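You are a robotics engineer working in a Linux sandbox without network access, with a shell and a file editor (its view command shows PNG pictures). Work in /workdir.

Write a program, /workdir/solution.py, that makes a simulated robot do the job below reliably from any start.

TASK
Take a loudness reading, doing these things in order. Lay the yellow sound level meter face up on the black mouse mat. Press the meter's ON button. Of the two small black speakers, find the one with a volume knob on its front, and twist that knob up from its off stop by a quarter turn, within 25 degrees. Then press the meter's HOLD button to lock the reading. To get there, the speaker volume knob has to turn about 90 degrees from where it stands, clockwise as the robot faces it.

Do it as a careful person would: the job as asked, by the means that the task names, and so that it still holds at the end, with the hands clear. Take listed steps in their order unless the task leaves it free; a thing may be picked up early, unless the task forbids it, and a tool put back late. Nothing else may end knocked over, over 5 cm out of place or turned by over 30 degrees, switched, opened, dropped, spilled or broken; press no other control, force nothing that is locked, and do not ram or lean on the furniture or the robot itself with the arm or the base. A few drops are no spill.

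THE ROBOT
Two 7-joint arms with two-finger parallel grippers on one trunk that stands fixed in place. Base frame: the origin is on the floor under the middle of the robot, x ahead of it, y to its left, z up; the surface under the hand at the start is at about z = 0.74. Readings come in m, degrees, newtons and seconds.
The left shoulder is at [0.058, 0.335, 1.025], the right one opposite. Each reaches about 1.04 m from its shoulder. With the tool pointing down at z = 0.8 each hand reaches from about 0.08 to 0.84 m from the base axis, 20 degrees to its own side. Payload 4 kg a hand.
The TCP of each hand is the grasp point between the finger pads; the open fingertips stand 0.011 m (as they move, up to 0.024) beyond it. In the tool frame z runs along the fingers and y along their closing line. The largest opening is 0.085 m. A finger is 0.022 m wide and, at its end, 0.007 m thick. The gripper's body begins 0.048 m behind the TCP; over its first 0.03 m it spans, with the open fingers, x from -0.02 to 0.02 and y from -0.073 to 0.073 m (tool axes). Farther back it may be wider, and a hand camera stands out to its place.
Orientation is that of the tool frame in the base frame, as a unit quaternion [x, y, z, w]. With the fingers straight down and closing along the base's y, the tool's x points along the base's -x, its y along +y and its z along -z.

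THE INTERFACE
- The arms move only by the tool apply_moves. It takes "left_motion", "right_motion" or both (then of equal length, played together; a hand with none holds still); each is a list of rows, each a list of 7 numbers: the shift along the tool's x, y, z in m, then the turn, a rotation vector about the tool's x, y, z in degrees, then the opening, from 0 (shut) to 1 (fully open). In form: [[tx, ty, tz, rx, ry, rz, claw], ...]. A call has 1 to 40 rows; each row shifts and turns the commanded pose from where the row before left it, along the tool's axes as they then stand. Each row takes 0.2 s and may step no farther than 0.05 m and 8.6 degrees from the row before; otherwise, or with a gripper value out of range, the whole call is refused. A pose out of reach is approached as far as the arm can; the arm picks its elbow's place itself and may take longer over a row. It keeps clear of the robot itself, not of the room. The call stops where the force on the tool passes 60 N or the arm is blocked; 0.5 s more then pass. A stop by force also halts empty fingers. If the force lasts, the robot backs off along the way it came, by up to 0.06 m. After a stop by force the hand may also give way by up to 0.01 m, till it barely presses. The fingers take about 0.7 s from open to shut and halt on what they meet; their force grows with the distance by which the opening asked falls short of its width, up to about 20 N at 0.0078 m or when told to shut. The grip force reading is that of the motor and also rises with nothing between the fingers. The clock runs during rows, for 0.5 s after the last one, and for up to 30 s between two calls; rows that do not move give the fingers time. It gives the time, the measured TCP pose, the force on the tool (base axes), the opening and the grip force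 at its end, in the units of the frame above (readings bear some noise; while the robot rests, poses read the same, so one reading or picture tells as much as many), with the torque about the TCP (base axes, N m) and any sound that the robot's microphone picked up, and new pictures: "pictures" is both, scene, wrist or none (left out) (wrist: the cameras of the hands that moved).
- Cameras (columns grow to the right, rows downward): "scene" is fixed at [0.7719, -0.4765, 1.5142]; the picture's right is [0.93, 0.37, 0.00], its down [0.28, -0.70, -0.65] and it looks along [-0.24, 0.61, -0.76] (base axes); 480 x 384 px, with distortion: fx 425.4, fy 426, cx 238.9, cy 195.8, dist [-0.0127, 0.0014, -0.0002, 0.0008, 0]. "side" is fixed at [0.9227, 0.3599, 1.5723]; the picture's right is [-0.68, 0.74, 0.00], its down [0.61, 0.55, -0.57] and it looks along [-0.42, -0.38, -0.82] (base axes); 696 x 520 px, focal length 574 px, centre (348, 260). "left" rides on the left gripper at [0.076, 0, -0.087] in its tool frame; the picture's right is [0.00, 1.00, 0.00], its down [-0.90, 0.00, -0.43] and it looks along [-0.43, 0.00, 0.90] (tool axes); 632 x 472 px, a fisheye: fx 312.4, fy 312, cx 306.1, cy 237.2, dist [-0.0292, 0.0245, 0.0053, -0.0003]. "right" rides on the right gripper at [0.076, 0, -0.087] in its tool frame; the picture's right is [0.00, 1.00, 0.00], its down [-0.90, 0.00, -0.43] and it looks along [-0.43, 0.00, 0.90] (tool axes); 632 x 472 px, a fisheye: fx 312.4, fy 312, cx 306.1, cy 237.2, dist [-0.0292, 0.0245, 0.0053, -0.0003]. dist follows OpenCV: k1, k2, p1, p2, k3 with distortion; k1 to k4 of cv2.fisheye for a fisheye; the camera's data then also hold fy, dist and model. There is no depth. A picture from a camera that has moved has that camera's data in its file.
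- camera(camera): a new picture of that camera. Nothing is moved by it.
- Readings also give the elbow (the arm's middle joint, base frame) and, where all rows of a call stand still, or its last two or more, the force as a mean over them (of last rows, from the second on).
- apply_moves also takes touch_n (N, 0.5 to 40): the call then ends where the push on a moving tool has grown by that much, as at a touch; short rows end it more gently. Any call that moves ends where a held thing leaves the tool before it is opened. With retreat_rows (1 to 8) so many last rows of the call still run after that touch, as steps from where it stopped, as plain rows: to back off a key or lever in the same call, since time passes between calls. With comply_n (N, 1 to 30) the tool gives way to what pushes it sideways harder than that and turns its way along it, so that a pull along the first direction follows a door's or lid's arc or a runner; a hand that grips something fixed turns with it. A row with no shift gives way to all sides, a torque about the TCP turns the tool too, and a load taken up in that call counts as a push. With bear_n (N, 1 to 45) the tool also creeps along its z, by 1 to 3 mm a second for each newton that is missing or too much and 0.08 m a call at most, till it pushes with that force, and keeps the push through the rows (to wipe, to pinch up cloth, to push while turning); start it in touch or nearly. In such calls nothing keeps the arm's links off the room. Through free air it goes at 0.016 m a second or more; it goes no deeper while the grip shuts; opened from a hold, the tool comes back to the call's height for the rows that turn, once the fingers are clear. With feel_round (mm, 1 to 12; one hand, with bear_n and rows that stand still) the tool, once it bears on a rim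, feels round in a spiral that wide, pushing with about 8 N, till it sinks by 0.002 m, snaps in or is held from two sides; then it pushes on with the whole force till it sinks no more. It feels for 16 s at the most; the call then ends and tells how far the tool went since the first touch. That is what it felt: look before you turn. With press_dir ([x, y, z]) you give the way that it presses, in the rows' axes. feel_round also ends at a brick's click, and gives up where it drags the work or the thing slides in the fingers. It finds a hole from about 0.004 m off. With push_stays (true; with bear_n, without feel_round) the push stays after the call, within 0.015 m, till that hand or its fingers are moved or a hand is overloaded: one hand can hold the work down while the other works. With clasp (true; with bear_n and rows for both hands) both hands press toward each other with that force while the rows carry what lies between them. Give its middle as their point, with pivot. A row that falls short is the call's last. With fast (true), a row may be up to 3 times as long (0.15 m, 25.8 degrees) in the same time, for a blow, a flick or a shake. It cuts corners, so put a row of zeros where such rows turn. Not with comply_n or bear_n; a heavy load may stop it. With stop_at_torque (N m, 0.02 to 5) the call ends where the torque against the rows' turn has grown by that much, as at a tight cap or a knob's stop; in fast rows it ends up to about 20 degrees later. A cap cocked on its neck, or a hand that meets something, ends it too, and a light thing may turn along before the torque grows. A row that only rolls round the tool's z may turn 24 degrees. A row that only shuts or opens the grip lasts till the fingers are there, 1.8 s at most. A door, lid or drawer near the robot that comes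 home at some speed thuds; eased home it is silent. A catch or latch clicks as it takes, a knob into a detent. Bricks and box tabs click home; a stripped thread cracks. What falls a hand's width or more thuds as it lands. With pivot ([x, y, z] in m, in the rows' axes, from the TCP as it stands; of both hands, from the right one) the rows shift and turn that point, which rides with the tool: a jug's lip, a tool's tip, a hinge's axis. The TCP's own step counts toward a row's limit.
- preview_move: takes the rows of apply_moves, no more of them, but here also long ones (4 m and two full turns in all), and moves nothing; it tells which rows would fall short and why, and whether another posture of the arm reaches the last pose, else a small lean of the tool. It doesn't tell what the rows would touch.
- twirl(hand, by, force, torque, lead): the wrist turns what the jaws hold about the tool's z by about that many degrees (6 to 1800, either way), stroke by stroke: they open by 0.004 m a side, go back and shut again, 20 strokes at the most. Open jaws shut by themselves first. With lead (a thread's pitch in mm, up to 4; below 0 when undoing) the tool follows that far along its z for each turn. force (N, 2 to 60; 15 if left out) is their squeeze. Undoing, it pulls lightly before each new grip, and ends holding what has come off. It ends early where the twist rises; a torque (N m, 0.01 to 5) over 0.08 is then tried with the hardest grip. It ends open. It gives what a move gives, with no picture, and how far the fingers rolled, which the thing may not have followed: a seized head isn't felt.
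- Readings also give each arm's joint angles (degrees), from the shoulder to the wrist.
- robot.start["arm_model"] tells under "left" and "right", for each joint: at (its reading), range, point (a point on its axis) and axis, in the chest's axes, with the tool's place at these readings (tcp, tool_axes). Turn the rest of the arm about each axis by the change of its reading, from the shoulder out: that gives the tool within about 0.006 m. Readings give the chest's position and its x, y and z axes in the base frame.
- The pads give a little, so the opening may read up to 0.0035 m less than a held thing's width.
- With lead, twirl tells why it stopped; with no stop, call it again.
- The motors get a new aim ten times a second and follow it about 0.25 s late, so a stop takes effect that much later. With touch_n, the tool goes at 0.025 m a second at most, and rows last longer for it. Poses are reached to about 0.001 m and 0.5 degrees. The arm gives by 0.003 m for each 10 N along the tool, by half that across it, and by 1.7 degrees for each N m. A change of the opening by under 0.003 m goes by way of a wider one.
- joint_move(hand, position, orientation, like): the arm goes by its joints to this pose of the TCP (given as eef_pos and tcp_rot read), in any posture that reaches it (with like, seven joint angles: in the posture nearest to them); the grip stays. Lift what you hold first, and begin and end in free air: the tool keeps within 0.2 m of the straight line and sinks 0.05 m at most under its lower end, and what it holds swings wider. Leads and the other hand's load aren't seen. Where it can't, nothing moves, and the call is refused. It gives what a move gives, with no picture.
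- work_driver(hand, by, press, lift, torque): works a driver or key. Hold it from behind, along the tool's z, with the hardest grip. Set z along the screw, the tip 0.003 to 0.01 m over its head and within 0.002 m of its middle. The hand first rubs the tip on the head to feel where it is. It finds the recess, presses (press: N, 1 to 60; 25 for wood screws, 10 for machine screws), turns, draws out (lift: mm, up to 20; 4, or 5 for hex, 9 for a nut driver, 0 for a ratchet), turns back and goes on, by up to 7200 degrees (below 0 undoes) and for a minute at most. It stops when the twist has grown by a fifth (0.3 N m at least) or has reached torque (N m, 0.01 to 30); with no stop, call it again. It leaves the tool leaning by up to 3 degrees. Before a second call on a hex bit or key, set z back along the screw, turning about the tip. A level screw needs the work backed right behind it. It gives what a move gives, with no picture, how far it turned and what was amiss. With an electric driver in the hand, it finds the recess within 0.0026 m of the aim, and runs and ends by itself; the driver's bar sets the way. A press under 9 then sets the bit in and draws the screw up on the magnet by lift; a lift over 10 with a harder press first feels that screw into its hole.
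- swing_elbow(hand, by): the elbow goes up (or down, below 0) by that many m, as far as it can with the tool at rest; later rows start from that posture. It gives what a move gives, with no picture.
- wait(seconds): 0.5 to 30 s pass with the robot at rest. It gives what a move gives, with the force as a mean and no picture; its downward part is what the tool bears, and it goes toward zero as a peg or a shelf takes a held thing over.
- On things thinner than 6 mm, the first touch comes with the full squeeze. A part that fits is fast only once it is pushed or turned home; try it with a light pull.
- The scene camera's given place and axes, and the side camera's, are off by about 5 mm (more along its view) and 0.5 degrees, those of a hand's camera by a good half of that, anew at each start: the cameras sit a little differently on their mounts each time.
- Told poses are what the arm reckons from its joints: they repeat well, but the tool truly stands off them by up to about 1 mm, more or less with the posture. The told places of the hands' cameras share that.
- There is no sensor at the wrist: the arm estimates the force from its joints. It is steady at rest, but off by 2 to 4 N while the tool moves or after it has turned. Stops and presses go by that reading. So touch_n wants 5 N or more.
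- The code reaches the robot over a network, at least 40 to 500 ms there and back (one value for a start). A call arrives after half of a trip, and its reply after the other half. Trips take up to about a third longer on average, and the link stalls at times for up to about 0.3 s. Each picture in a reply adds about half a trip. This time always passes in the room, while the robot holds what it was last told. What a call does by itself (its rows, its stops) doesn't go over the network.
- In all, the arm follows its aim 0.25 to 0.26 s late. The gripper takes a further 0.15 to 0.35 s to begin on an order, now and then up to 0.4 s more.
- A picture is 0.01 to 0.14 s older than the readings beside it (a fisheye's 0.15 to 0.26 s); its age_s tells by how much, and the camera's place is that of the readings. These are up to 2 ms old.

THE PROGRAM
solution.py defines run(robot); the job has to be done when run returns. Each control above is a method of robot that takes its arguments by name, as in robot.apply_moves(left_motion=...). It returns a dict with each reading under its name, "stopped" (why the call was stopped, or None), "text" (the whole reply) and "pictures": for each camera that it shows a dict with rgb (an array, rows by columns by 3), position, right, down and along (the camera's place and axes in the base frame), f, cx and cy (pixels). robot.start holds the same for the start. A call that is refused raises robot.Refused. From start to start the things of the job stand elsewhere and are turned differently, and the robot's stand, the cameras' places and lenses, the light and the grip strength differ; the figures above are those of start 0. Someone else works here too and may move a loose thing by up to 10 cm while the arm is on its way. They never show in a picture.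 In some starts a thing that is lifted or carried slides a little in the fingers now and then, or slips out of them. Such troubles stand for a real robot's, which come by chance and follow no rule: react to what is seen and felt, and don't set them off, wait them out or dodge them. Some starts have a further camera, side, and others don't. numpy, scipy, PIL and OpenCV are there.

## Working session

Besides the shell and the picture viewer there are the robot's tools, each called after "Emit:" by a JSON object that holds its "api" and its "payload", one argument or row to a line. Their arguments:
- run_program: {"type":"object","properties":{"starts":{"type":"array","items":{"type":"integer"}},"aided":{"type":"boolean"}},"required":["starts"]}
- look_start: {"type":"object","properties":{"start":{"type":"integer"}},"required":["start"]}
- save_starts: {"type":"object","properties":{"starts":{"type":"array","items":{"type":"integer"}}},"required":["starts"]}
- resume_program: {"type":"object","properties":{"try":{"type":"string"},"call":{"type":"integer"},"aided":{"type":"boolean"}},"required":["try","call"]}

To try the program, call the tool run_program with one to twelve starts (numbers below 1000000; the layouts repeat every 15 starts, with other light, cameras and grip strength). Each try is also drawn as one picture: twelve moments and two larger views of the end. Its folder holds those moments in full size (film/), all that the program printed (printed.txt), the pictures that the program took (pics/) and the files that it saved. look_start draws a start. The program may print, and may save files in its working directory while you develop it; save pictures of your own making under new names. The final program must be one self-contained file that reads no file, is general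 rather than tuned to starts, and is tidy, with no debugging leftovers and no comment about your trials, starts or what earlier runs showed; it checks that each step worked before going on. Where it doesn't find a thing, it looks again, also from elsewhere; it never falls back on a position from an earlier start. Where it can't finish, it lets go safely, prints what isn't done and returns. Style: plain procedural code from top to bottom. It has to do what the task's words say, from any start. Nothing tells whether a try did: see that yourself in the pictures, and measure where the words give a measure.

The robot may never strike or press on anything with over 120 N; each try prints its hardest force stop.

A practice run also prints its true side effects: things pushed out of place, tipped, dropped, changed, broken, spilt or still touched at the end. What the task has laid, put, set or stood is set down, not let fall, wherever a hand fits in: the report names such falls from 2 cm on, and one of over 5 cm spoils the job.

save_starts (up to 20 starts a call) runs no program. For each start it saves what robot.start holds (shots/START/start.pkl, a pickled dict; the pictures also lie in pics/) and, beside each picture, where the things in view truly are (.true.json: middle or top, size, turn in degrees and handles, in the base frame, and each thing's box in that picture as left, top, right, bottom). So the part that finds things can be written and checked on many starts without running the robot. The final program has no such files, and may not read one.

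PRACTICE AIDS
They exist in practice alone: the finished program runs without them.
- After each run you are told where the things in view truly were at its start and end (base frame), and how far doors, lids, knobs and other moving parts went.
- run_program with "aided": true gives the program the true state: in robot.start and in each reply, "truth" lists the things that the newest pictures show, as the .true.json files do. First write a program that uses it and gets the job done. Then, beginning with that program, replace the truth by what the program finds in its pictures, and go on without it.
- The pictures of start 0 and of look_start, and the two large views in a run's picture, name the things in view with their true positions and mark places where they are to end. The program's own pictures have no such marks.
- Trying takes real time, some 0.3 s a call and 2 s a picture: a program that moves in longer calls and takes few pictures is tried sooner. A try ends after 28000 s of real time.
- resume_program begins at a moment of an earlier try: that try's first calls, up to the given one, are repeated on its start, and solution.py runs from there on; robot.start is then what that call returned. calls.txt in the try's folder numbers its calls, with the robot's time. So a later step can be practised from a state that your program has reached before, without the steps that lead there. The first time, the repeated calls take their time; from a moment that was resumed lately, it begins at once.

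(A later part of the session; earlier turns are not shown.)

Emit:
{"api": "run_program", "payload": {
  "starts": [25,26,27,28,30,31]
}}

```text
start 25: the program ran to its end; ended at 166 s after 96 calls; force stops 0; side effects: none; picture: runs/019_start25/film.png
truly, at the start (base frame, m): sound level meter middle [0.363, -0.067, 0.754], turned -171.0 degrees; mouse mat middle [0.661, 0.006, 0.741], turned -90.0 degrees; meter power button middle [0.357, -0.023, 0.769], slid to -0.0 (shut 0.0, open 0.001); speaker volume knob middle [0.923, 0.052, 0.782], turned to 0.0 degrees (shut 0.0, open 270.0); meter hold button middle [0.361, -0.051, 0.769], slid to -0.0 (shut 0.0, open 0.001); player volume knob middle [0.63, -0.256, 0.759], turned to 200.0 degrees (shut 0.0, open 270.0); play button middle [0.634, -0.228, 0.755], slid to -0.0 (shut 0.0, open 0.001); music player middle [0.66, -0.24, 0.747], turned -90.0 degrees; blue usb stick middle [0.515, -0.175, 0.744], turned 10.0 degrees; player lead mini plug middle [0.714, -0.224, 0.747], turned -90.0 degrees; earbud cord middle [0.74, 0.204, 0.743]; yellow patch lead middle [0.657, -0.443, 0.743]; keyboard middle [0.565, 0.45, 0.753], turned -88.0 degrees; charging plug middle [0.751, -0.275, 0.743], turned 95.0 degrees; right earbud middle [0.755, 0.154, 0.752], turned -90.0 degrees; computer mouse middle [0.35, -0.35, 0.759], turned -90.0 degrees
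truly, at the end (base frame, m): sound level meter middle [0.644, 0.013, 0.757], turned -180.0 degrees; mouse mat middle [0.661, 0.006, 0.741], turned -90.0 degrees; meter power button middle [0.644, 0.057, 0.772], slid to -0.0 (shut 0.0, open 0.001); speaker volume knob middle [0.924, 0.052, 0.782], turned to 91.6 degrees (shut 0.0, open 270.0); meter hold button middle [0.644, 0.029, 0.772], slid to -0.0 (shut 0.0, open 0.001); computer mouse middle [0.35, -0.35, 0.759], turned -90.0 degrees; blue usb stick middle [0.515, -0.175, 0.744], turned 10.0 degrees; yellow patch lead middle [0.657, -0.443, 0.743]; play button middle [0.634, -0.228, 0.755], slid to -0.0 (shut 0.0, open 0.001); player volume knob middle [0.63, -0.256, 0.759], turned to 200.0 degrees (shut 0.0, open 270.0); green patch lead middle [0.673, -0.575, 0.743]; right earbud middle [0.755, 0.154, 0.752], turned -90.0 degrees; music player middle [0.66, -0.24, 0.747], turned -90.0 degrees; earbud cord middle [0.74, 0.204, 0.743]; player lead mini plug middle [0.714, -0.224, 0.747], turned -90.0 degrees; cord clip middle [0.773, 0.204, 0.744], turned -93.0 degrees
truly, parts that move: meter power button slides from 0 (shut) to 1 (open) mm: -0 at the start, -0 to -0 on the way, -0 at the end; speaker volume knob turns from 0 (shut) to 270 (open) degrees: 0 at the start, 0 to 91.6 on the way, 91.6 at the end; meter hold button slides from 0 (shut) to 1 (open) mm: -0 at the start, -0 to -0 on the way, -0 at the end; player volume knob turns from 0 (shut) to 270 (open) degrees: 200 at the start, 200 to 200 on the way, 200 at the end; play button slides from 0 (shut) to 1 (open) mm: -0 at the start, -0 to -0 on the way, -0 at the end; second amplifier level knob turns from 0 (shut) to 270 (open) degrees: 50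 at the start, 50 to 50 on the way, 50 at the end; third amplifier level knob turns from 0 (shut) to 270 (open) degrees: 110 at the start, 110 to 110 on the way, 110 at the end; earbud power button slides from 0 (shut) to 1 (open) mm: -0 at the start, -0 to -0 on the way, -0 at the end
Done: lay the meter on the mat.
Done: press ON.
Done: turn the speaker's knob up a quarter turn.
Done: press HOLD.
heard: ['click', 'click'] stops: 1 meter looks: 9 knob looks: 4

start 26: the program ran to its end; ended at 215 s after 117 calls; force stops 0; side effects: none; picture: runs/019_start26/film.png
truly, at the start (base frame, m): sound level meter middle [0.361, -0.039, 0.754], turned 127.0 degrees; mouse mat middle [0.661, 0.056, 0.741], turned -90.0 degrees; meter power button middle [0.397, -0.013, 0.769], slid to -0.0 (shut 0.0, open 0.001); speaker volume knob middle [0.923, 0.102, 0.782], turned to 0.0 degrees (shut 0.0, open 270.0); meter hold button middle [0.374, -0.03, 0.769], slid to -0.0 (shut 0.0, open 0.001); blue usb stick middle [0.515, -0.125, 0.744], turned 10.0 degrees; player volume knob middle [0.63, -0.206, 0.759], turned to 200.0 degrees (shut 0.0, open 270.0); play button middle [0.634, -0.178, 0.755], slid to -0.0 (shut 0.0, open 0.001); computer mouse middle [0.35, -0.3, 0.759], turned -90.0 degrees; music player middle [0.66, -0.19, 0.747], turned -90.0 degrees; earbud cord middle [0.74, 0.254, 0.743]; right earbud middle [0.755, 0.204, 0.752], turned -90.0 degrees; player lead mini plug middle [0.714, -0.174, 0.747], turned -90.0 degrees; cord clip middle [0.773, 0.254, 0.744], turned -93.0 degrees; yellow patch lead middle [0.657, -0.393, 0.743]; earbud cord middle [0.799, 0.252, 0.744]
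truly, at the end (base frame, m): sound level meter middle [0.646, 0.059, 0.757], turned 180.0 degrees; mouse mat middle [0.661, 0.056, 0.741], turned -90.0 degrees; meter power button middle [0.646, 0.103, 0.772], slid to -0.0 (shut 0.0, open 0.001); speaker volume knob middle [0.924, 0.103, 0.782], turned to 91.2 degrees (shut 0.0, open 270.0); meter hold button middle [0.646, 0.075, 0.772], slid to -0.0 (shut 0.0, open 0.001); computer mouse middle [0.35, -0.3, 0.759], turned -90.0 degrees; blue usb stick middle [0.515, -0.125, 0.744], turned 10.0 degrees; play button middle [0.634, -0.178, 0.755], slid to -0.0 (shut 0.0, open 0.001); yellow patch lead middle [0.657, -0.393, 0.743]; green patch lead middle [0.673, -0.525, 0.743]; player volume knob middle [0.63, -0.206, 0.759], turned to 200.0 degrees (shut 0.0, open 270.0); right earbud middle [0.755, 0.204, 0.752], turned -90.0 degrees; music player middle [0.66, -0.19, 0.747], turned -90.0 degrees; earbud cord middle [0.74, 0.254, 0.743]; player lead mini plug middle [0.714, -0.174, 0.747], turned -90.0 degrees; left plug of the green patch lead middle [0.737, -0.484, 0.745], turned -108.0 degrees
truly, parts that move: meter power button slides from 0 (shut) to 1 (open) mm: -0 at the start, -0 to -0 on the way, -0 at the end; speaker volume knob turns from 0 (shut) to 270 (open) degrees: 0 at the start, 0 to 91.2 on the way, 91.2 at the end; meter hold button slides from 0 (shut) to 1 (open) mm: -0 at the start, -0 to -0 on the way, -0 at the end; player volume knob turns from 0 (shut) to 270 (open) degrees: 200 at the start, 200 to 200 on the way, 200 at the end; play button slides from 0 (shut) to 1 (open) mm: -0 at the start, -0 to -0 on the way, -0 at the end; earbud power button slides from 0 (shut) to 1 (open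) mm: -0 at the start, -0 to -0 on the way, -0 at the end; monitor power button slides from 0 (shut) to 1 (open) mm: -0 at the start, -0 to -0 on the way, -0 at the end; fourth mixer level knob turns from 0 (shut) to 270 (open) degrees: 145 at the start, 145 to 145 on the way, 145 at the end
The meter slipped out of the fingers.
Done: lay the meter on the mat.
Done: press ON.
Done: turn the speaker's knob up a quarter turn.
Done: press HOLD.
heard: ['click', 'click'] stops: 2 meter looks: 12 knob looks: 4

start 27: the program ran to its end; ended at 146 s after 83 calls; force stops 0; side effects: none; picture: runs/019_start27/film.png
truly, at the start (base frame, m): sound level meter middle [0.465, 0.104, 0.754], turned -130.0 degrees; mouse mat middle [0.661, 0.056, 0.741], turned -90.0 degrees; meter power button middle [0.431, 0.132, 0.769], slid to -0.0 (shut 0.0, open 0.001); speaker volume knob middle [0.923, 0.102, 0.782], turned to 0.0 degrees (shut 0.0, open 270.0); meter hold button middle [0.453, 0.114, 0.769], slid to -0.0 (shut 0.0, open 0.001); blue usb stick middle [0.515, -0.125, 0.744], turned 10.0 degrees; player volume knob middle [0.63, -0.206, 0.759], turned to 200.0 degrees (shut 0.0, open 270.0); play button middle [0.634, -0.178, 0.755], slid to -0.0 (shut 0.0, open 0.001); keyboard middle [0.565, 0.5, 0.753], turned -88.0 degrees; music player middle [0.66, -0.19, 0.747], turned -90.0 degrees; computer mouse middle [0.35, -0.3, 0.759], turned -90.0 degrees; player lead mini plug middle [0.714, -0.174, 0.747], turned -90.0 degrees; charging plug middle [0.751, -0.225, 0.743], turned 95.0 degrees; earbud cord middle [0.74, 0.254, 0.743]; yellow patch lead middle [0.657, -0.393, 0.743]; left earbud middle [0.802, 0.302, 0.753], turned -90.0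 degrees
truly, at the end (base frame, m): sound level meter middle [0.646, 0.059, 0.757], turned 180.0 degrees; mouse mat middle [0.661, 0.056, 0.741], turned -90.0 degrees; meter power button middle [0.646, 0.103, 0.772], slid to -0.0 (shut 0.0, open 0.001); speaker volume knob middle [0.923, 0.102, 0.782], turned to 91.3 degrees (shut 0.0, open 270.0); meter hold button middle [0.646, 0.075, 0.772], slid to -0.0 (shut 0.0, open 0.001); computer mouse middle [0.35, -0.3, 0.759], turned -90.0 degrees; blue usb stick middle [0.515, -0.125, 0.744], turned 10.0 degrees; play button middle [0.634, -0.178, 0.755], slid to -0.0 (shut 0.0, open 0.001); yellow patch lead middle [0.657, -0.393, 0.743]; green patch lead middle [0.673, -0.525, 0.743]; player volume knob middle [0.63, -0.206, 0.759], turned to 200.0 degrees (shut 0.0, open 270.0); right earbud middle [0.755, 0.204, 0.752], turned -90.0 degrees; music player middle [0.66, -0.19, 0.747], turned -90.0 degrees; earbud cord middle [0.74, 0.254, 0.743]; player lead mini plug middle [0.714, -0.174, 0.747], turned -90.0 degrees; left plug of the green patch lead middle [0.737, -0.484, 0.745], turned -108.0 degrees
truly, parts that move: meter power button slides from 0 (shut) to 1 (open) mm: -0 at the start, -0 to -0 on the way, -0 at the end; speaker volume knob turns from 0 (shut) to 270 (open) degrees: 0 at the start, 0 to 91.3 on the way, 91.3 at the end; meter hold button slides from 0 (shut) to 1 (open) mm: -0 at the start, -0 to -0 on the way, -0 at the end; player volume knob turns from 0 (shut) to 270 (open) degrees: 200 at the start, 200 to 200 on the way, 200 at the end; play button slides from 0 (shut) to 1 (open) mm: -0 at the start, -0 to -0 on the way, -0 at the end; earbud power button slides from 0 (shut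) to 1 (open) mm: -0 at the start, -0 to -0 on the way, -0 at the end; monitor power button slides from 0 (shut) to 1 (open) mm: -0 at the start, -0 to -0 on the way, -0 at the end; fourth mixer level knob turns from 0 (shut) to 270 (open) degrees: 145 at the start, 145 to 145 on the way, 145 at the end
Done: lay the meter on the mat.
Done: press ON.
Done: turn the speaker's knob up a quarter turn.
Done: press HOLD.
heard: ['click', 'click'] stops: 2 meter looks: 7 knob looks: 4

start 28: the program ran to its end; ended at 224 s after 114 calls; force stops 0; side effects: none; picture: runs/019_start28/film.png
truly, at the start (base frame, m): sound level meter middle [0.336, 0.018, 0.754], turned 93.0 degrees; mouse mat middle [0.711, 0.006, 0.741], turned -90.0 degrees; meter power button middle [0.38, 0.02, 0.769], slid to -0.0 (shut 0.0, open 0.001); speaker volume knob middle [0.973, 0.052, 0.782], turned to 0.0 degrees (shut 0.0, open 270.0); meter hold button middle [0.352, 0.019, 0.769], slid to -0.0 (shut 0.0, open 0.001); blue usb stick middle [0.565, -0.175, 0.744], turned 10.0 degrees; play button middle [0.684, -0.228, 0.755], slid to -0.0 (shut 0.0, open 0.001); player volume knob middle [0.68, -0.256, 0.759], turned to 200.0 degrees (shut 0.0, open 270.0); computer mouse middle [0.4, -0.35, 0.759], turned -90.0 degrees; music player middle [0.71, -0.24, 0.747], turned -90.0 degrees; keyboard middle [0.615, 0.45, 0.753], turned -88.0 degrees; player lead mini plug middle [0.764, -0.224, 0.747], turned -90.0 degrees; earbud cord middle [0.79, 0.204, 0.743]; right earbud middle [0.805, 0.154, 0.752], turned -90.0 degrees; charging plug middle [0.801, -0.275, 0.743], turned 95.0 degrees; yellow patch lead middle [0.707, -0.443, 0.743]
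truly, at the end (base frame, m): sound level meter middle [0.692, 0.006, 0.757], turned 1.0 degrees; mouse mat middle [0.711, 0.006, 0.741], turned -90.0 degrees; meter power button middle [0.693, -0.038, 0.772], slid to -0.0 (shut 0.0, open 0.001); speaker volume knob middle [0.973, 0.053, 0.782], turned to 90.7 degrees (shut 0.0, open 270.0); meter hold button middle [0.692, -0.01, 0.772], slid to -0.0 (shut 0.0, open 0.001); computer mouse middle [0.4, -0.35, 0.759], turned -90.0 degrees; blue usb stick middle [0.565, -0.175, 0.744], turned 10.0 degrees; play button middle [0.684, -0.228, 0.755], slid to -0.0 (shut 0.0, open 0.001); player volume knob middle [0.68, -0.256, 0.759], turned to 200.0 degrees (shut 0.0, open 270.0); right earbud middle [0.805, 0.154, 0.752], turned -90.0 degrees; music player middle [0.71, -0.24, 0.747], turned -90.0 degrees; yellow patch lead middle [0.707, -0.443, 0.743]; earbud cord middle [0.79, 0.204, 0.743]; player lead mini plug middle [0.764, -0.224, 0.747], turned -90.0 degrees; cord clip middle [0.823, 0.204, 0.744], turned -93.0 degrees; green patch lead middle [0.723, -0.575, 0.743]
truly, parts that move: meter power button slides from 0 (shut) to 1 (open) mm: -0 at the start, -0 to -0 on the way, -0 at the end; speaker volume knob turns from 0 (shut) to 270 (open) degrees: 0 at the start, 0 to 90.8 on the way, 90.7 at the end; meter hold button slides from 0 (shut) to 1 (open) mm: -0 at the start, -0 to -0 on the way, -0 at the end; play button slides from 0 (shut) to 1 (open) mm: -0 at the start, -0 to -0 on the way, -0 at the end; player volume knob turns from 0 (shut) to 270 (open) degrees: 200 at the start, 200 to 200 on the way, 200 at the end; earbud power button slides from 0 (shut) to 1 (open) mm: -0 at the start, -0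 to -0 on the way, -0 at the end; lamp arm turns from 0 (shut) to 70 (open) degrees: 0 at the start, 0 to 0 on the way, 0 at the end; fourth mixer level knob turns from 0 (shut) to 270 (open) degrees: 145 at the start, 145 to 145 on the way, 145 at the end
The meter slipped out of the fingers.
Done: lay the meter on the mat.
Done: press ON.
Done: turn the speaker's knob up a quarter turn.
Done: press HOLD.
heard: ['click', 'click'] stops: 2 meter looks: 12 knob looks: 4

start 30: the program ran to its end; ended at 172 s after 82 calls; force stops 0; side effects: none; picture: runs/019_start30/film.png
truly, at the start (base frame, m): sound level meter middle [0.483, -0.058, 0.754], turned -179.0 degrees; mouse mat middle [0.661, 0.006, 0.741], turned -90.0 degrees; meter power button middle [0.483, -0.014, 0.769], slid to -0.0 (shut 0.0, open 0.001); speaker volume knob middle [0.923, 0.052, 0.782], turned to 0.0 degrees (shut 0.0, open 270.0); meter hold button middle [0.483, -0.042, 0.769], slid to -0.0 (shut 0.0, open 0.001); player volume knob middle [0.63, -0.256, 0.759], turned to 200.0 degrees (shut 0.0, open 270.0); play button middle [0.634, -0.228, 0.755], slid to -0.0 (shut 0.0, open 0.001); blue usb stick middle [0.515, -0.175, 0.744], turned 10.0 degrees; music player middle [0.66, -0.24, 0.747], turned -90.0 degrees; player lead mini plug middle [0.714, -0.224, 0.747], turned -90.0 degrees; computer mouse middle [0.35, -0.35, 0.759], turned -90.0 degrees; charging plug middle [0.751, -0.274, 0.743], turned 95.0 degrees; yellow patch lead middle [0.657, -0.443, 0.743]; left plug of the yellow patch lead middle [0.772, -0.413, 0.745], turned -78.0 degrees; keyboard middle [0.565, 0.45, 0.753], turned -88.0 degrees; right plug of the yellow patch lead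 middle [0.747, -0.472, 0.745], turned -100.0 degrees
truly, at the end (base frame, m): sound level meter middle [0.646, 0.012, 0.757], turned 180.0 degrees; mouse mat middle [0.661, 0.006, 0.741], turned -90.0 degrees; meter power button middle [0.646, 0.056, 0.772], slid to -0.0 (shut 0.0, open 0.001); speaker volume knob middle [0.924, 0.053, 0.782], turned to 91.1 degrees (shut 0.0, open 270.0); meter hold button middle [0.646, 0.028, 0.772], slid to -0.0 (shut 0.0, open 0.001); computer mouse middle [0.35, -0.35, 0.759], turned -90.0 degrees; blue usb stick middle [0.515, -0.175, 0.744], turned 10.0 degrees; yellow patch lead middle [0.657, -0.443, 0.743]; play button middle [0.634, -0.228, 0.755], slid to -0.0 (shut 0.0, open 0.001); player volume knob middle [0.63, -0.256, 0.759], turned to 200.0 degrees (shut 0.0, open 270.0); right earbud middle [0.755, 0.155, 0.752], turned -90.0 degrees; green patch lead middle [0.673, -0.575, 0.743]; music player middle [0.66, -0.24, 0.747], turned -90.0 degrees; earbud cord middle [0.74, 0.204, 0.743]; player lead mini plug middle [0.714, -0.224, 0.747], turned -90.0 degrees; left plug of the green patch lead middle [0.737, -0.534, 0.745], turned -108.0 degrees
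truly, parts that move: meter power button slides from 0 (shut) to 1 (open) mm: -0 at the start, -0 to -0 on the way, -0 at the end; speaker volume knob turns from 0 (shut) to 270 (open) degrees: 0 at the start, 0 to 91.2 on the way, 91.1 at the end; meter hold button slides from 0 (shut) to 1 (open) mm: -0 at the start, -0 to -0 on the way, -0 at the end; player volume knob turns from 0 (shut) to 270 (open) degrees: 200 at the start, 200 to 200 on the way, 200 at the end; play button slides from 0 (shut) to 1 (open) mm: -0 at the start, -0 to -0 on the way, -0 at the end; earbud power button slides from 0 (shut) to 1 (open) mm: -0 at the start, -0 to -0 on the way, -0 at the end; fourth mixer level knob turns from 0 (shut) to 270 (open) degrees: 145 at the start, 145 to 145 on the way, 145 at the end; lamp arm turns from 0 (shut) to 70 (open) degrees: 0 at the start, 0 to 0 on the way, 0 at the end
Done: lay the meter on the mat.
Done: press ON.
Done: turn the speaker's knob up a quarter turn.
Done: press HOLD.
heard: ['click', 'click'] stops: 1 meter looks: 7 knob looks: 4

start 31: the program ran to its end; ended at 168 s after 87 calls; force stops 0; side effects: none; picture: runs/019_start31/film.png
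truly, at the start (base frame, m): sound level meter middle [0.306, -0.153, 0.754], turned 2.0 degrees; mouse mat middle [0.74, -0.069, 0.743], turned 175.0 degrees; meter power button middle [0.308, -0.197, 0.769], slid to -0.0 (shut 0.0, open 0.001); speaker volume knob middle [0.973, 0.002, 0.782], turned to 0.0 degrees (shut 0.0, open 270.0); meter hold button middle [0.307, -0.169, 0.769], slid to -0.0 (shut 0.0, open 0.001); player volume knob middle [0.68, -0.306, 0.759], turned to 200.0 degrees (shut 0.0, open 270.0); blue usb stick middle [0.565, -0.225, 0.744], turned 10.0 degrees; play button middle [0.684, -0.278, 0.755], slid to -0.0 (shut 0.0, open 0.001); computer mouse middle [0.4, -0.4, 0.759], turned -90.0 degrees; music player middle [0.71, -0.29, 0.747], turned -90.0 degrees; yellow patch lead middle [0.707, -0.493, 0.743]; player lead mini plug middle [0.764, -0.274, 0.747], turned -90.0 degrees; charging plug middle [0.801, -0.325, 0.743], turned 95.0 degrees; earbud cord middle [0.79, 0.154, 0.743]; right earbud middle [0.805, 0.104, 0.752], turned -90.0 degrees; left plug of the yellow patch lead middle [0.822, -0.463, 0.745], turned -78.0 degrees
truly, at the end (base frame, m): sound level meter middle [0.68, -0.064, 0.757], turned -4.0 degrees; mouse mat middle [0.741, -0.069, 0.742], turned 175.0 degrees; meter power button middle [0.677, -0.109, 0.773], slid to -0.0 (shut 0.0, open 0.001); speaker volume knob middle [0.973, 0.004, 0.782], turned to 91.2 degrees (shut 0.0, open 270.0); meter hold button middle [0.679, -0.081, 0.773], slid to -0.0 (shut 0.0, open 0.001); computer mouse middle [0.4, -0.4, 0.759], turned -90.0 degrees; blue usb stick middle [0.565, -0.225, 0.744], turned 10.0 degrees; play button middle [0.684, -0.278, 0.755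], slid to -0.0 (shut 0.0, open 0.001); player volume knob middle [0.68, -0.306, 0.759], turned to 200.0 degrees (shut 0.0, open 270.0); music player middle [0.71, -0.29, 0.747], turned -90.0 degrees; player lead mini plug middle [0.764, -0.274, 0.747], turned -90.0 degrees; right earbud middle [0.805, 0.104, 0.752], turned -90.0 degrees; yellow patch lead middle [0.707, -0.493, 0.743]; earbud cord middle [0.79, 0.154, 0.743]; player lead middle [0.87, -0.176, 0.742]; cord clip middle [0.823, 0.154, 0.744], turned -93.0 degrees
truly, parts that move: meter power button slides from 0 (shut) to 1 (open) mm: -0 at the start, -0 to -0 on the way, -0 at the end; speaker volume knob turns from 0 (shut) to 270 (open) degrees: 0 at the start, 0 to 91.2 on the way, 91.2 at the end; meter hold button slides from 0 (shut) to 1 (open) mm: -0 at the start, -0 to -0 on the way, -0 at the end; player volume knob turns from 0 (shut) to 270 (open) degrees: 200 at the start, 200 to 200 on the way, 200 at the end; play button slides from 0 (shut) to 1 (open) mm: -0 at the start, -0 to -0 on the way, -0 at the end; lamp button slides from 0 (shut) to 1 (open) mm: -0 at the start, -0 to -0 on the way, -0 at the end; monitor power button slides from 0 (shut) to 1 (open) mm: -0 at the start, -0 to -0 on the way, -0 at the end; fourth mixer level knob turns from 0 (shut) to 270 (open) degrees: 145 at the start, 145 to 145 on the way, 145 at the end
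Done: lay the meter on the mat.
Done: press ON.
Done: turn the speaker's knob up a quarter turn.
Done: press HOLD.
heard: ['click', 'click'] stops: 3 meter looks: 7 knob looks: 4
```

```bash
cd /workdir; ls; wc -l parts/*.py solution.py; cat build.sh; cat parts/a_head.py
```

```text
D.pkl
__pycache__
build.sh
cam.py
dev.py
ff2.py
fingerfit.py
kin.py
mont.py
parts
parts_old
pics
runs
shots
solution.py
sp1.py
start0
t1.py
t2.py
t3.py
t4.py
t5.py
tools.py
v
   65 parts/a_head.py
   82 parts/b2_speaker.py
  267 parts/b_vision.py
  125 parts/c_motion.py
  421 parts/d_steps.py
   31 parts/x_exp.py
   14 parts/x_log.py
   80 parts/x_try.py
  975 solution.py
 2060 total
cd /workdir; (cat parts/a_head.py; echo "DBG = {}"; cat parts/b_vision.py parts/b2_speaker.py parts/c_motion.py parts/d_steps.py $1) > solution.py; python3 -m py_compile solution.py
"""Take a loudness reading: meter onto the mat, ON, speaker knob a quarter turn up, HOLD.

Lengths are in metres and angles in degrees. A pose is a position and a rotation matrix whose
columns are the thing's axes in the base frame.
"""
import cv2
import numpy as np
from scipy.ndimage import map_coordinates
from scipy.optimize import minimize
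from scipy.spatial.transform import Rotation

UP = np.array([0.0, 0.0, 1.0])
DESK_Z = 0.74
SIDE = {"left": 1, "right": -1}
OTHER = {"left": "right", "right": "left"}

# The arm and its gripper.
SHOULDER = np.array([0.058, 0.335, 1.025])
WRIST_TO_TCP = 0.31
WRIST_REACH = (0.28, 0.72)
FULL_OPENING = 0.085
SHUT_TIP = 0.024
SHUT_CORNER = np.array([-0.010, -0.006, 0.023])
# Outline of one open fingertip as the hand camera sees it, in the tool frame.
FINGER_OUTLINE = np.array([
    [0.011, 0.0506, -0.002], [0.011, 0.0484, 0.0078], [0.011, 0.0408, 0.0078],
    [0.0055, 0.0422, 0.0103], [0.0, 0.0422, 0.011], [-0.0055, 0.0422, 0.0103],
    [-0.011, 0.0422, 0.010], [-0.011, 0.0429, -0.015]])

# The mat: its frame lies in its middle, x along the long side.
MAT_HALF = np.array([0.134, 0.1115])
MAT_THICKNESS = 0.003

# The meter: its frame lies in the middle of its face, x toward the microphone.
METER_WIDTH = 0.052
METER_HEIGHT = 0.028
METER_HALF_BODY = 0.060
MICROPHONE_X = 0.110
DISPLAY_X = 0.0302
BUTTON_X = {"ON": -0.022, "HOLD": 0.006}
BUTTON_HEIGHT = 0.002

# The speaker: its frame lies in the middle of the knob's face, x to the right, z out of it.
SPEAKER_LEAN = 8.6
KNOB_Z = DESK_Z + 0.043
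KNOB_WIDTH = 0.023
KNOB_DEPTH = 0.009

# How the work is done.
WORK_LEAN = 20.0
GRIP_LEANS = (20.0, 0.0, 32.0)
KNOB_LEAN = 70.0
TRAVEL_Z = 0.98
CARRY_LIFT = 0.035
METER_SQUEEZE = METER_WIDTH - 0.010
TAP_DEPTH = 0.0045
KNOB_GAP = 0.036
KNOB_SQUEEZE = KNOB_WIDTH - 0.010
KNOB_BITE = 0.006
KNOB_TURN = 90.0
STROKE_ROLLS = (-30.0, 15.0)
# Elbow-up joint angles for a hand that points down or ahead.
POSTURE_DOWN = [0, 25, 0, 95, 0, 45, 0]
POSTURE_AHEAD = [20, 50, 0, 110, -40, -50, 20]
```

```bash
cd /workdir; cat parts/b_vision.py
```

```text
# ---------------------------------------------------------------- geometry and pictures

def turn(axis, degrees):
    """Rotation matrix about the axis 'x', 'y' or 'z'."""
    return Rotation.from_euler(axis, degrees, degrees=True).as_matrix()


def wrap(degrees, span=360.0):
    """The same angle, brought as near to zero as steps of span allow."""
    return (degrees + span / 2) % span - span / 2


def heading(rotation):
    """Direction of a frame's x axis as seen from above."""
    return np.degrees(np.arctan2(rotation[1, 0], rotation[0, 0]))


def grid(half_x, half_y, step):
    """Points of a frame's xy plane, laid out like a picture with x to the right and y up."""
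    columns, rows = round(half_x / step), round(half_y / step)
    x, y = np.meshgrid(np.arange(-columns, columns + 1), np.arange(rows, -rows - 1, -1))
    return np.stack([x * step, y * step, np.zeros(x.shape)], -1)


def inside(points, half_x, half_y, x=0.0, y=0.0):
    """How far points lie inside a rectangle (below zero: outside)."""
    return np.minimum(half_x - abs(points[..., 0] - x), half_y - abs(points[..., 1] - y))


def project(picture, points):
    """Pixel column and row of base-frame points, and whether they lie in the field of view."""
    rays = points - np.asarray(picture["position"])
    x, y, z = (rays @ np.asarray(picture[axis]) for axis in ("right", "down", "along"))
    k = picture.get("dist", np.zeros(5))
    radius = np.hypot(x, y) + 1e-12
    angle = np.arctan2(radius, z)
    if picture.get("model") == "fisheye":
        a = angle ** 2
        scale = angle * (1 + a * (k[0] + a * (k[1] + a * (k[2] + a * k[3])))) / radius
        u, v = x * scale, y * scale
    else:
        x, y = x / np.maximum(z, 1e-3), y / np.maximum(z, 1e-3)
        a = x * x + y * y
        scale = 1 + a * (k[0] + a * (k[1] + a * k[4]))
        u = x * scale + 2 * k[2] * x * y + k[3] * (a + 2 * x * x)
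        v = y * scale + 2 * k[3] * x * y + k[2] * (a + 2 * y * y)
    u = u * picture["f"] + picture["cx"]
    v = v * picture.get("fy", picture["f"]) + picture["cy"]
    rows, columns = picture["rgb"].shape[:2]
    return u, v, (angle < 1.06) & (u > 1) & (u < columns - 2) & (v > 1) & (v < rows - 2)


def visible(picture, points):
    """Whether points lie in the field of view and not behind the camera's own gripper."""
    seen = project(picture, points)[2]
    if "tool" not in picture:
        return seen
    position, rotation = picture["tool"]
    eye = (picture["position"] - position) @ rotation
    rays = (points - position) @ rotation - eye
    tip = fingertip(picture["width"]) + 0.003
    for flank in (0.014, -0.012):
        share = (flank - eye[0]) / np.minimum(rays[..., 0], -1e-9)
        y, z = abs(eye[1] + share * rays[..., 1]), eye[2] + share * rays[..., 2]
        gap = picture["width"] / 2
        finger = (z < tip) & (y > gap - 0.003) & (y < gap + 0.017)
        body = (z < tip - 0.036) & (y < 0.08)
        seen &= ~((share < 1) & (finger | body))
    return seen


def fingertip(width):
    """How far the fingertips stand beyond the TCP at this opening."""
    return SHUT_TIP - 0.013 * (width / FULL_OPENING) ** 3


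def colours(picture, points):
    """The picture's colours at base-frame points."""
    u, v, _ = project(picture, points)
    return np.stack([map_coordinates(picture["smooth"][..., c], [v, u], order=1, mode="nearest")
                     for c in range(3)], -1)


def correlation(a, b):
    """Likeness of two lists of colours, from -1 to 1, whatever their brightness and cast."""
    if len(a) < 20:
        return 0.0
    a, b = a - a.mean(0), b - b.mean(0)
    return float((a * b).sum() / np.sqrt((a * a).sum() * (b * b).sum() + 1e-9))


def climb(score, start, steps):
    """The values near start at which score is highest, and that score."""
    steps = np.asarray(steps, float)
    simplex = np.vstack([np.zeros(len(steps)), np.eye(len(steps))])
    best = minimize(lambda x: -score(start + x * steps), simplex[0], method="Nelder-Mead",
                    options={"initial_simplex": simplex, "xatol": 0.02, "fatol": 1e-4})
    return start + best.x * steps, -best.fun


def fit_drawing(pictures, drawing, pose_of, start, steps):
    """Fit a drawing (points and their colours) to pictures; pose_of turns values into a pose."""
    points, paint = drawing
    position, rotation = pose_of(start)
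    seen = [visible(picture, position + points @ rotation.T) for picture in pictures]

    def score(values):
        position, rotation = pose_of(values)
        placed = position + points @ rotation.T
        return np.mean([correlation(colours(picture, placed[mask]), paint[mask])
                        for picture, mask in zip(pictures, seen)])

    values, likeness = climb(score, np.asarray(start, float), steps)
    return pose_of(values), likeness if min(mask.mean() for mask in seen) > 0.55 else 0.0


def desk_grid(z, step):
    """Points over the whole part of the desk that the arms can work on."""
    return grid(0.44, 0.55, step) + [0.58, 0.0, z]


def best_placing(evidence, points, template, yaws):
    """Slide and turn a template over maps of the desk; gives the best score, place and yaw."""
    middle = (template.shape[0] - 1) / 2
    best = (-np.inf, None, None)
    for yaw in yaws:
        turned = cv2.warpAffine(template, cv2.getRotationMatrix2D((middle, middle), float(yaw), 1),
                                template.shape[1::-1])
        scores = cv2.filter2D(evidence, -1, turned, borderType=cv2.BORDER_CONSTANT)
        at = np.unravel_index(scores.argmax(), scores.shape)
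        if scores[at] > best[0]:
            best = (float(scores[at]), points[at], float(yaw))
    return best


# ---------------------------------------------------------------- the hand camera's true place

def finger_edges():
    """Points on the outlines of both open fingertips, and points a little farther along them."""
    points, onward = [], []
    for a, b in zip(FINGER_OUTLINE[:-1], FINGER_OUTLINE[1:]):
        for share in np.linspace(0.15, 0.85, max(3, int(np.linalg.norm(b - a) / 0.001))):
            points.append(a + share * (b - a))
            onward.append(a + (share + 0.01) * (b - a))
    points, onward = np.array(points), np.array(onward)
    mirror = [1, -1, 1]
    return np.vstack([points, onward * mirror]), np.vstack([onward, points * mirror])


def find_mount(picture):
    """Where the camera sits in the tool frame, told by the open fingertips in its picture.

    Also gives the share of their outline that stands out against a light background.
    """
    position, rotation = picture["tool"]
    grey = picture["smooth"].mean(2)
    points, onward = (position + edge @ rotation.T for edge in finger_edges())
    along = np.subtract(project(picture, onward)[:2], project(picture, points)[:2])
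    du, dv = np.array([-along[1], along[0]]) / np.hypot(*along)

    def contrast(shift):
        u, v, _ = project(picture, points - rotation @ shift)
        return (map_coordinates(grey, [v + dv, u + du], order=1)
                - map_coordinates(grey, [v - dv, u - du], order=1))

    def score(shift):
        step = contrast(shift)
        return np.mean(np.sqrt(abs(step) + 2) * np.tanh(step / 4))

    shifts = np.mgrid[-8:9, -8:9, -8:9:4].reshape(3, -1).T * 0.001
    shift, _ = climb(score, max(shifts, key=score), [0.001] * 3)
    return (picture["position"] - position) @ rotation + shift, np.mean(contrast(shift) > 15)


# ---------------------------------------------------------------- finding the mat and the meter

def find_mat(pictures):
    """Pose of the mat's top: a dark rectangle of its size on the light desk. None if unseen."""
    step = 0.004
    points = desk_grid(DESK_Z + MAT_THICKNESS, step)
    dark = np.zeros(points.shape[:2], np.float32)
    weight = np.zeros_like(dark)
    for picture in pictures:
        seen = visible(picture, points)
        if seen.sum() > 2000:
            grey = colours(picture, points).mean(2)
            trust = seen / np.sum((points - picture["position"]) ** 2, 2)
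            dark += trust * np.clip((0.6 - grey / np.percentile(grey[seen], 75)) / 0.1, -1, 1)
            weight += trust
    depth = inside(grid(0.2, 0.2, step), *MAT_HALF)
    core, rim, surround = depth > 0.016, abs(depth - 0.008) < 0.008, abs(depth + 0.008) < 0.008
    template = 0.2 * core / core.sum() + 0.4 * rim / rim.sum() - 0.4 * surround / surround.sum()
    score, position, yaw = best_placing(dark / (weight + 1e-6), points, template.astype(np.float32),
                                        np.arange(0, 180, 2))
    DBG["mat"] = score
    return (position, turn("z", yaw)) if score > 0.6 else None


def meter_drawing():
    """The meter's face: a yellow rim, a black panel and the light display."""
    points = grid(0.058, 0.024, 0.001).reshape(-1, 3)
    paint = np.tile([150.0, 120.0, 45.0], (len(points), 1))
    for depth, colour in ((inside(points, 0.0556, 0.0216), [45, 45, 45]),
                          (inside(points, 0.0137, 0.0192, DISPLAY_X), [130, 140, 115])):
        paint += np.clip(0.5 + depth / 0.0015, 0, 1)[:, None] * (colour - paint)
    lettering = ((inside(points, 0.0105, 0.017, DISPLAY_X) > 0)
                 | (inside(points, 0.029, 0.012, -0.018) > 0))
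    return points[~lettering], paint[~lettering]


def lying(values):
    """Pose of a thing that lies level, from x, y, z and yaw."""
    return np.array(values[:3]), turn("z", values[3])


def find_meter(picture):
    """Pose of the meter's face in one picture and how well it fits, or (None, 0)."""
    step, face_z = 0.003, DESK_Z + METER_HEIGHT + MAT_THICKNESS / 2
    points = desk_grid(face_z, step)
    red, green, blue = np.moveaxis(colours(picture, points), -1, 0)
    yellowness = (np.minimum(red, green) - blue) / (red + green + blue + 30)
    yellow = np.clip((yellowness - 0.09) / 0.08, 0, 1) * visible(picture, points)
    depth = inside(grid(0.09, 0.09, step), 0.058, 0.024)
    rim, rest = abs(depth) < 0.004, (depth > 0.006) | (abs(depth + 0.022) < 0.004)
    template = (rim / rim.sum() - rest / rest.sum()).astype(np.float32)
    best = (None, 0.0)
    for _ in range(2):
        score, position, yaw = best_placing(yellow.astype(np.float32), points, template,
                                            np.arange(0, 180, 5))
        if score < 0.12:
            break
        for way in (yaw, yaw + 180):
            fit = fit_drawing([picture], meter_drawing(), lambda v: lying([*v[:2], face_z, v[2]]),
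                              [*position[:2], way], [0.003, 0.003, 3])
            best = max(best, fit, key=lambda found: found[1])
        if best[1] > 0.8:
            break
        yellow[np.linalg.norm(points - position, axis=2) < 0.05] = 0
    return best


def read_display(picture, meter):
    """What the meter shows: 'OFF', 'HOLD' (written small) or a running 'number'."""
    text = grid(0.0175, 0.007, 0.0005)
    points = text[..., [1, 0, 2]] * [1, -1, 0] + [DISPLAY_X - 0.003, 0, 0]
    grey = colours(picture, meter[0] + points @ meter[1].T).mean(2)
    ink = np.maximum(np.percentile(grey, 80) - grey, 0)
    height = abs(text[..., 1])
    DBG["tall"] = ink[(height > 0.0038) & (height < 0.0056)].mean() / ink[height < 0.0022].mean()
    off = abs(np.hypot(text[..., 0] + 0.0104, text[..., 1]) - 0.0048) < 0.0012
    for stem in (-0.002, 0.0082):
        off |= ((inside(text, 0.0012, 0.0058, stem) > 0)
                | (inside(text, 0.004, 0.001, stem + 0.0034, 0.0048) > 0)
                | (inside(text, 0.004, 0.001, stem + 0.0032, -0.0003) > 0))
    DBG["off"] = correlation(ink.ravel(), off.ravel() * 1.0)
    if DBG["tall"] < 0.4:
        return "HOLD"
    return "OFF" if DBG["off"] > 0.55 else "number"


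def margin_on_mat(meter, mat):
    """How far the meter's outline stays inside the mat's edge (below zero: it sticks out)."""
    side = METER_WIDTH / 2
    outline = np.array([[x, y, 0] for x in (-METER_HALF_BODY, METER_HALF_BODY) for y in (-side, side)]
                       + [[MICROPHONE_X, 0, 0]])
    return inside((meter[0] + outline @ meter[1].T - mat[0]) @ mat[1], *MAT_HALF).min()
```

```bash
cd /workdir; cat parts/b2_speaker.py parts/c_motion.py
```

```text
# ---------------------------------------------------------------- finding the speaker's knob

def standing(values):
    """Pose of the speaker's knob from x, y, z and the yaw by which it is turned from the robot."""
    return np.array(values[:3]), turn("z", values[3] - 90) @ turn("x", 90 - SPEAKER_LEAN)


def speaker_paint(points):
    """Colours of the speaker's front: case, driver, blue tape and knob, before a lighter wall."""
    x, y = points[..., 0], points[..., 1]
    case = 0.016 - np.hypot(np.maximum(abs(x) - 0.020, 0), np.maximum(abs(y - 0.024) - 0.0465, 0))
    driver = np.hypot(x, y - 0.0472)
    paint = np.zeros(points.shape) + [85.0, 76.0, 76.0]
    for depth, colour in ((case, [56, 53, 60]),
                          (0.0187 - driver, [34, 34, 34]),
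                          (0.0162 - driver, [60, 54, 50]),
                          (inside(points, 0.0258, 0.0066, 0.0003, 0.0187), [48, 52, 84]),
                          (KNOB_WIDTH / 2 - np.hypot(x, y), [32, 32, 32])):
        paint += np.clip(0.5 + depth / 0.001, 0, 1)[..., None] * (colour - paint)
    return paint


def speaker_drawing():
    """The parts of the speaker's front that look the same from all sides."""
    points = (grid(0.039, 0.042, 0.0007) + [0, 0.042, -KNOB_DEPTH]).reshape(-1, 3)
    x, y = points[:, 0], points[:, 1]
    driver = np.hypot(x, y - 0.0472)
    keep = (((driver > 0.014) & (driver < 0.022))
            | (inside(points, 0.029, 0.0095, 0, 0.019) > 0)
            | (abs(np.hypot(x, y) - 0.012) < 0.004) & (y > 0.003)
            | ((abs(x) > 0.033) & (y > 0.05) & (y < 0.074)))
    return points[keep], speaker_paint(points[keep])


def search_speaker(picture):
    """Rough place of the knob: the speaker's front is sought on upright planes across the desk."""
    step = 0.002
    front = grid(0.04, 0.046, step) + [0, 0.034, 0]
    template = speaker_paint(front).astype(np.float32)
    plane = grid(0.5, 0.06, step) + [0, 0.034, -KNOB_DEPTH]
    best = (0.0, None)
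    for x in np.arange(picture["position"][0] + 0.1, 1.15, 0.015):
        position, rotation = standing([x, picture["position"][1], KNOB_Z, 0])
        points = position + plane @ rotation.T
        view = colours(picture, points)
        scores = cv2.matchTemplate(tinted(view), tinted(template), cv2.TM_CCOEFF_NORMED)
        rows, columns = (np.array(template.shape[:2]) - 1) // 2
        middles = points[rows:-rows, columns:-columns]
        scores *= visible(picture, middles)
        at = np.unravel_index(scores.argmax(), scores.shape)
        if scores[at] > best[0]:
            best = (scores[at], middles[at] + rotation @ [0, -0.034, KNOB_DEPTH])
    DBG["search"] = best[0]
    return best[1]


def tinted(view):
    """Brightness and blueness, each as a ratio, so that lamp light does not outweigh the tape."""
    red, green, blue = np.log(np.moveaxis(view, -1, 0) + 10)
    return np.dstack([(red + green) / 2, 2 * blue - red - green]).astype(np.float32)


def fit_speaker(pictures, knob):
    """Pose of the knob fitted to pictures from a first guess, and how well it fits."""
    start = [*knob[0], heading(knob[1]) + 90]
    return fit_drawing(pictures, speaker_drawing(), standing, start, [0.003, 0.002, 0.002, 4])


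def read_pointer(picture, knob):
    """Where the knob's white mark points, clockwise from straight up. None if there is none."""
    angles = np.arange(0.0, 360.0, 1.5)
    spokes = np.stack([np.sin(np.radians(angles)), np.cos(np.radians(angles)), 0 * angles], -1)
    points = knob[0] + (np.linspace(0.0055, 0.0095, 7)[:, None, None] * spokes) @ knob[1].T
    grey = colours(picture, points).mean(2)
    light = np.maximum(grey - np.median(grey, axis=1, keepdims=True), 0).mean(0)
    off = wrap(angles - angles[light.argmax()])
    mark = abs(off) < 20
    DBG["pointer"] = (light.max(), light[~mark].max(), np.median(grey))
    if light.max() < max(3.0, 2 * light[~mark].max()) or not visible(picture, points).all():
        return None
    return wrap(angles[light.argmax()] + np.average(off[mark], weights=light[mark] ** 2))

# ---------------------------------------------------------------- moving and looking

def attitude(yaw, lean):
    """Tool pointing down, turned by yaw, its tail leaning away from the camera's side by lean."""
    return turn("z", yaw) @ turn("y", lean) @ np.diag([-1.0, 1.0, -1.0])


def tool_pose(rig, hand):
    """The hand's pose as last read."""
    now = rig["reading"]
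    return np.array(now[hand + "_eef_pos"]), Rotation.from_quat(now[hand + "_tcp_rot"]).as_matrix()


def width(rig, hand):
    """The hand's opening as last read."""
    return rig["reading"][hand + "_gripper_width"]


def difference(pose, other):
    """Distance and angle between two poses."""
    return (np.linalg.norm(pose[0] - other[0]),
            np.degrees(Rotation.from_matrix(pose[1].T @ other[1]).magnitude()))


def above(pose, height):
    """The same pose, higher up."""
    return pose[0] + height * UP, pose[1]


def wrist(hand, pose):
    """Where the wrist has to be for this tool pose, seen from the shoulder."""
    return pose[0] - WRIST_TO_TCP * pose[1][:, 2] - SHOULDER * [1, SIDE[hand], 1]


def reaches(hand, poses):
    """Whether the arm gets to all these tool poses, neither folded up nor stretched out."""
    return all(WRIST_REACH[0] < np.linalg.norm(wrist(hand, pose)) < WRIST_REACH[1] for pose in poses)


def points_ahead(pose):
    """Whether the fingers point more ahead than down."""
    return pose[1][2, 2] > -0.7


def line(start, goal, step=0.03, turn_step=7.0):
    """Evenly spaced poses from start (left out) to goal."""
    distance, angle = difference(start, goal)
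    count = max(1, int(np.ceil(max(distance / step, angle / turn_step))))
    twist = Rotation.from_matrix(start[1].T @ goal[1]).as_rotvec()
    return [(start[0] + (goal[0] - start[0]) * share,
             start[1] @ Rotation.from_rotvec(twist * share).as_matrix())
            for share in np.arange(1, count + 1) / count]


def follow(rig, hand, poses, opening, **options):
    """Lead the hand through poses at this opening; gives why it stopped early, or None."""
    rows = []
    for before, after in zip([tool_pose(rig, hand)] + poses, poses):
        shift = before[1].T @ (after[0] - before[0])
        twist = Rotation.from_matrix(before[1].T @ after[1]).as_rotvec(degrees=True)
        rows.append([*shift.tolist(), *twist.tolist(), float(np.clip(opening / FULL_OPENING, 0, 1))])
    for first in range(0, len(rows), 40):
        motion = {hand + "_motion": rows[first:first + 40]}
        rig["reading"] = rig["robot"].apply_moves(**motion, **options)
        trace(rig, hand, poses[-1])
        if rig["reading"]["stopped"]:
            break
    return rig["reading"]["stopped"]


def glide(rig, hand, goal, opening, step=0.03, **options):
    """Move straight to a pose and settle there; tells whether the hand arrived undisturbed."""
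    stopped = follow(rig, hand, line(tool_pose(rig, hand), goal, step) + [goal], opening, **options)
    distance, angle = difference(tool_pose(rig, hand), goal)
    return not stopped and distance < 0.005 and angle < 3


def set_opening(rig, hand, opening):
    """Open or shut the fingers with the hand at rest."""
    follow(rig, hand, [tool_pose(rig, hand)] * 3, opening)


def swing(rig, hand, goal):
    """Go by the joints to a pose in free air, with the elbow up."""
    like = list(POSTURE_AHEAD if points_ahead(goal) else POSTURE_DOWN)
    if not points_ahead(goal):
        x, y, _ = wrist(hand, goal)
        like[0] = float(-SIDE[hand] * np.degrees(np.arctan2(y, x)))
        like[6] = float(wrap(180 - SIDE[hand] * heading(-goal[1]) - like[0]))
    rig["reading"] = rig["robot"].joint_move(
        hand=hand, position=goal[0].tolist(),
        orientation=Rotation.from_matrix(goal[1]).as_quat().tolist(), like=like)
    trace(rig, hand, goal)


def prepare(rig, camera, picture):
    """A picture ready for measuring; a hand camera's place is corrected by its fingertips."""
    picture = dict(picture, smooth=cv2.GaussianBlur(picture["rgb"].astype(np.float32), (0, 0), 0.8))
    if camera in SIDE:
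        position, rotation = picture["tool"] = tool_pose(rig, camera)
        picture["width"] = width(rig, camera)
        mount, clearness = rig["mounts"].get(camera, (None, 0.65))
        if clearness < 0.95 and picture["width"] > FULL_OPENING - 0.001:
            found = find_mount(picture)
            print("   mount", camera, (found[0] * 1000).round(1), found[1])
            if found[1] > clearness:
                mount, clearness = rig["mounts"][camera] = found
        if mount is not None:
            picture["position"] = position + rotation @ mount
    return picture


def look(rig, camera):
    """A new picture from this camera."""
    reply = rig["robot"].camera(camera=camera)
    return prepare(rig, camera, reply["pictures"][camera])


def trace(rig, hand, goal):
    r = rig["reading"]
    extra = [l for l in r["text"].split("\n") if not l.startswith(("left_", "right_", "clock", "chest", "left joints", "right joints"))]
    extra = [l[:110] for l in extra]
    d = difference(tool_pose(rig, hand), goal)
    print(f"   t={r['clock']} {hand[0]} {r[hand+'_eef_pos']} off {d[0]*1e3:.1f}mm {d[1]:.1f} w={r[hand+'_gripper_width']} g={r[hand+'_gripper_force']} F={r[hand+'_force']} q={np.round(r[hand+'_joint angles']).astype(int).tolist()}", extra or "")
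```

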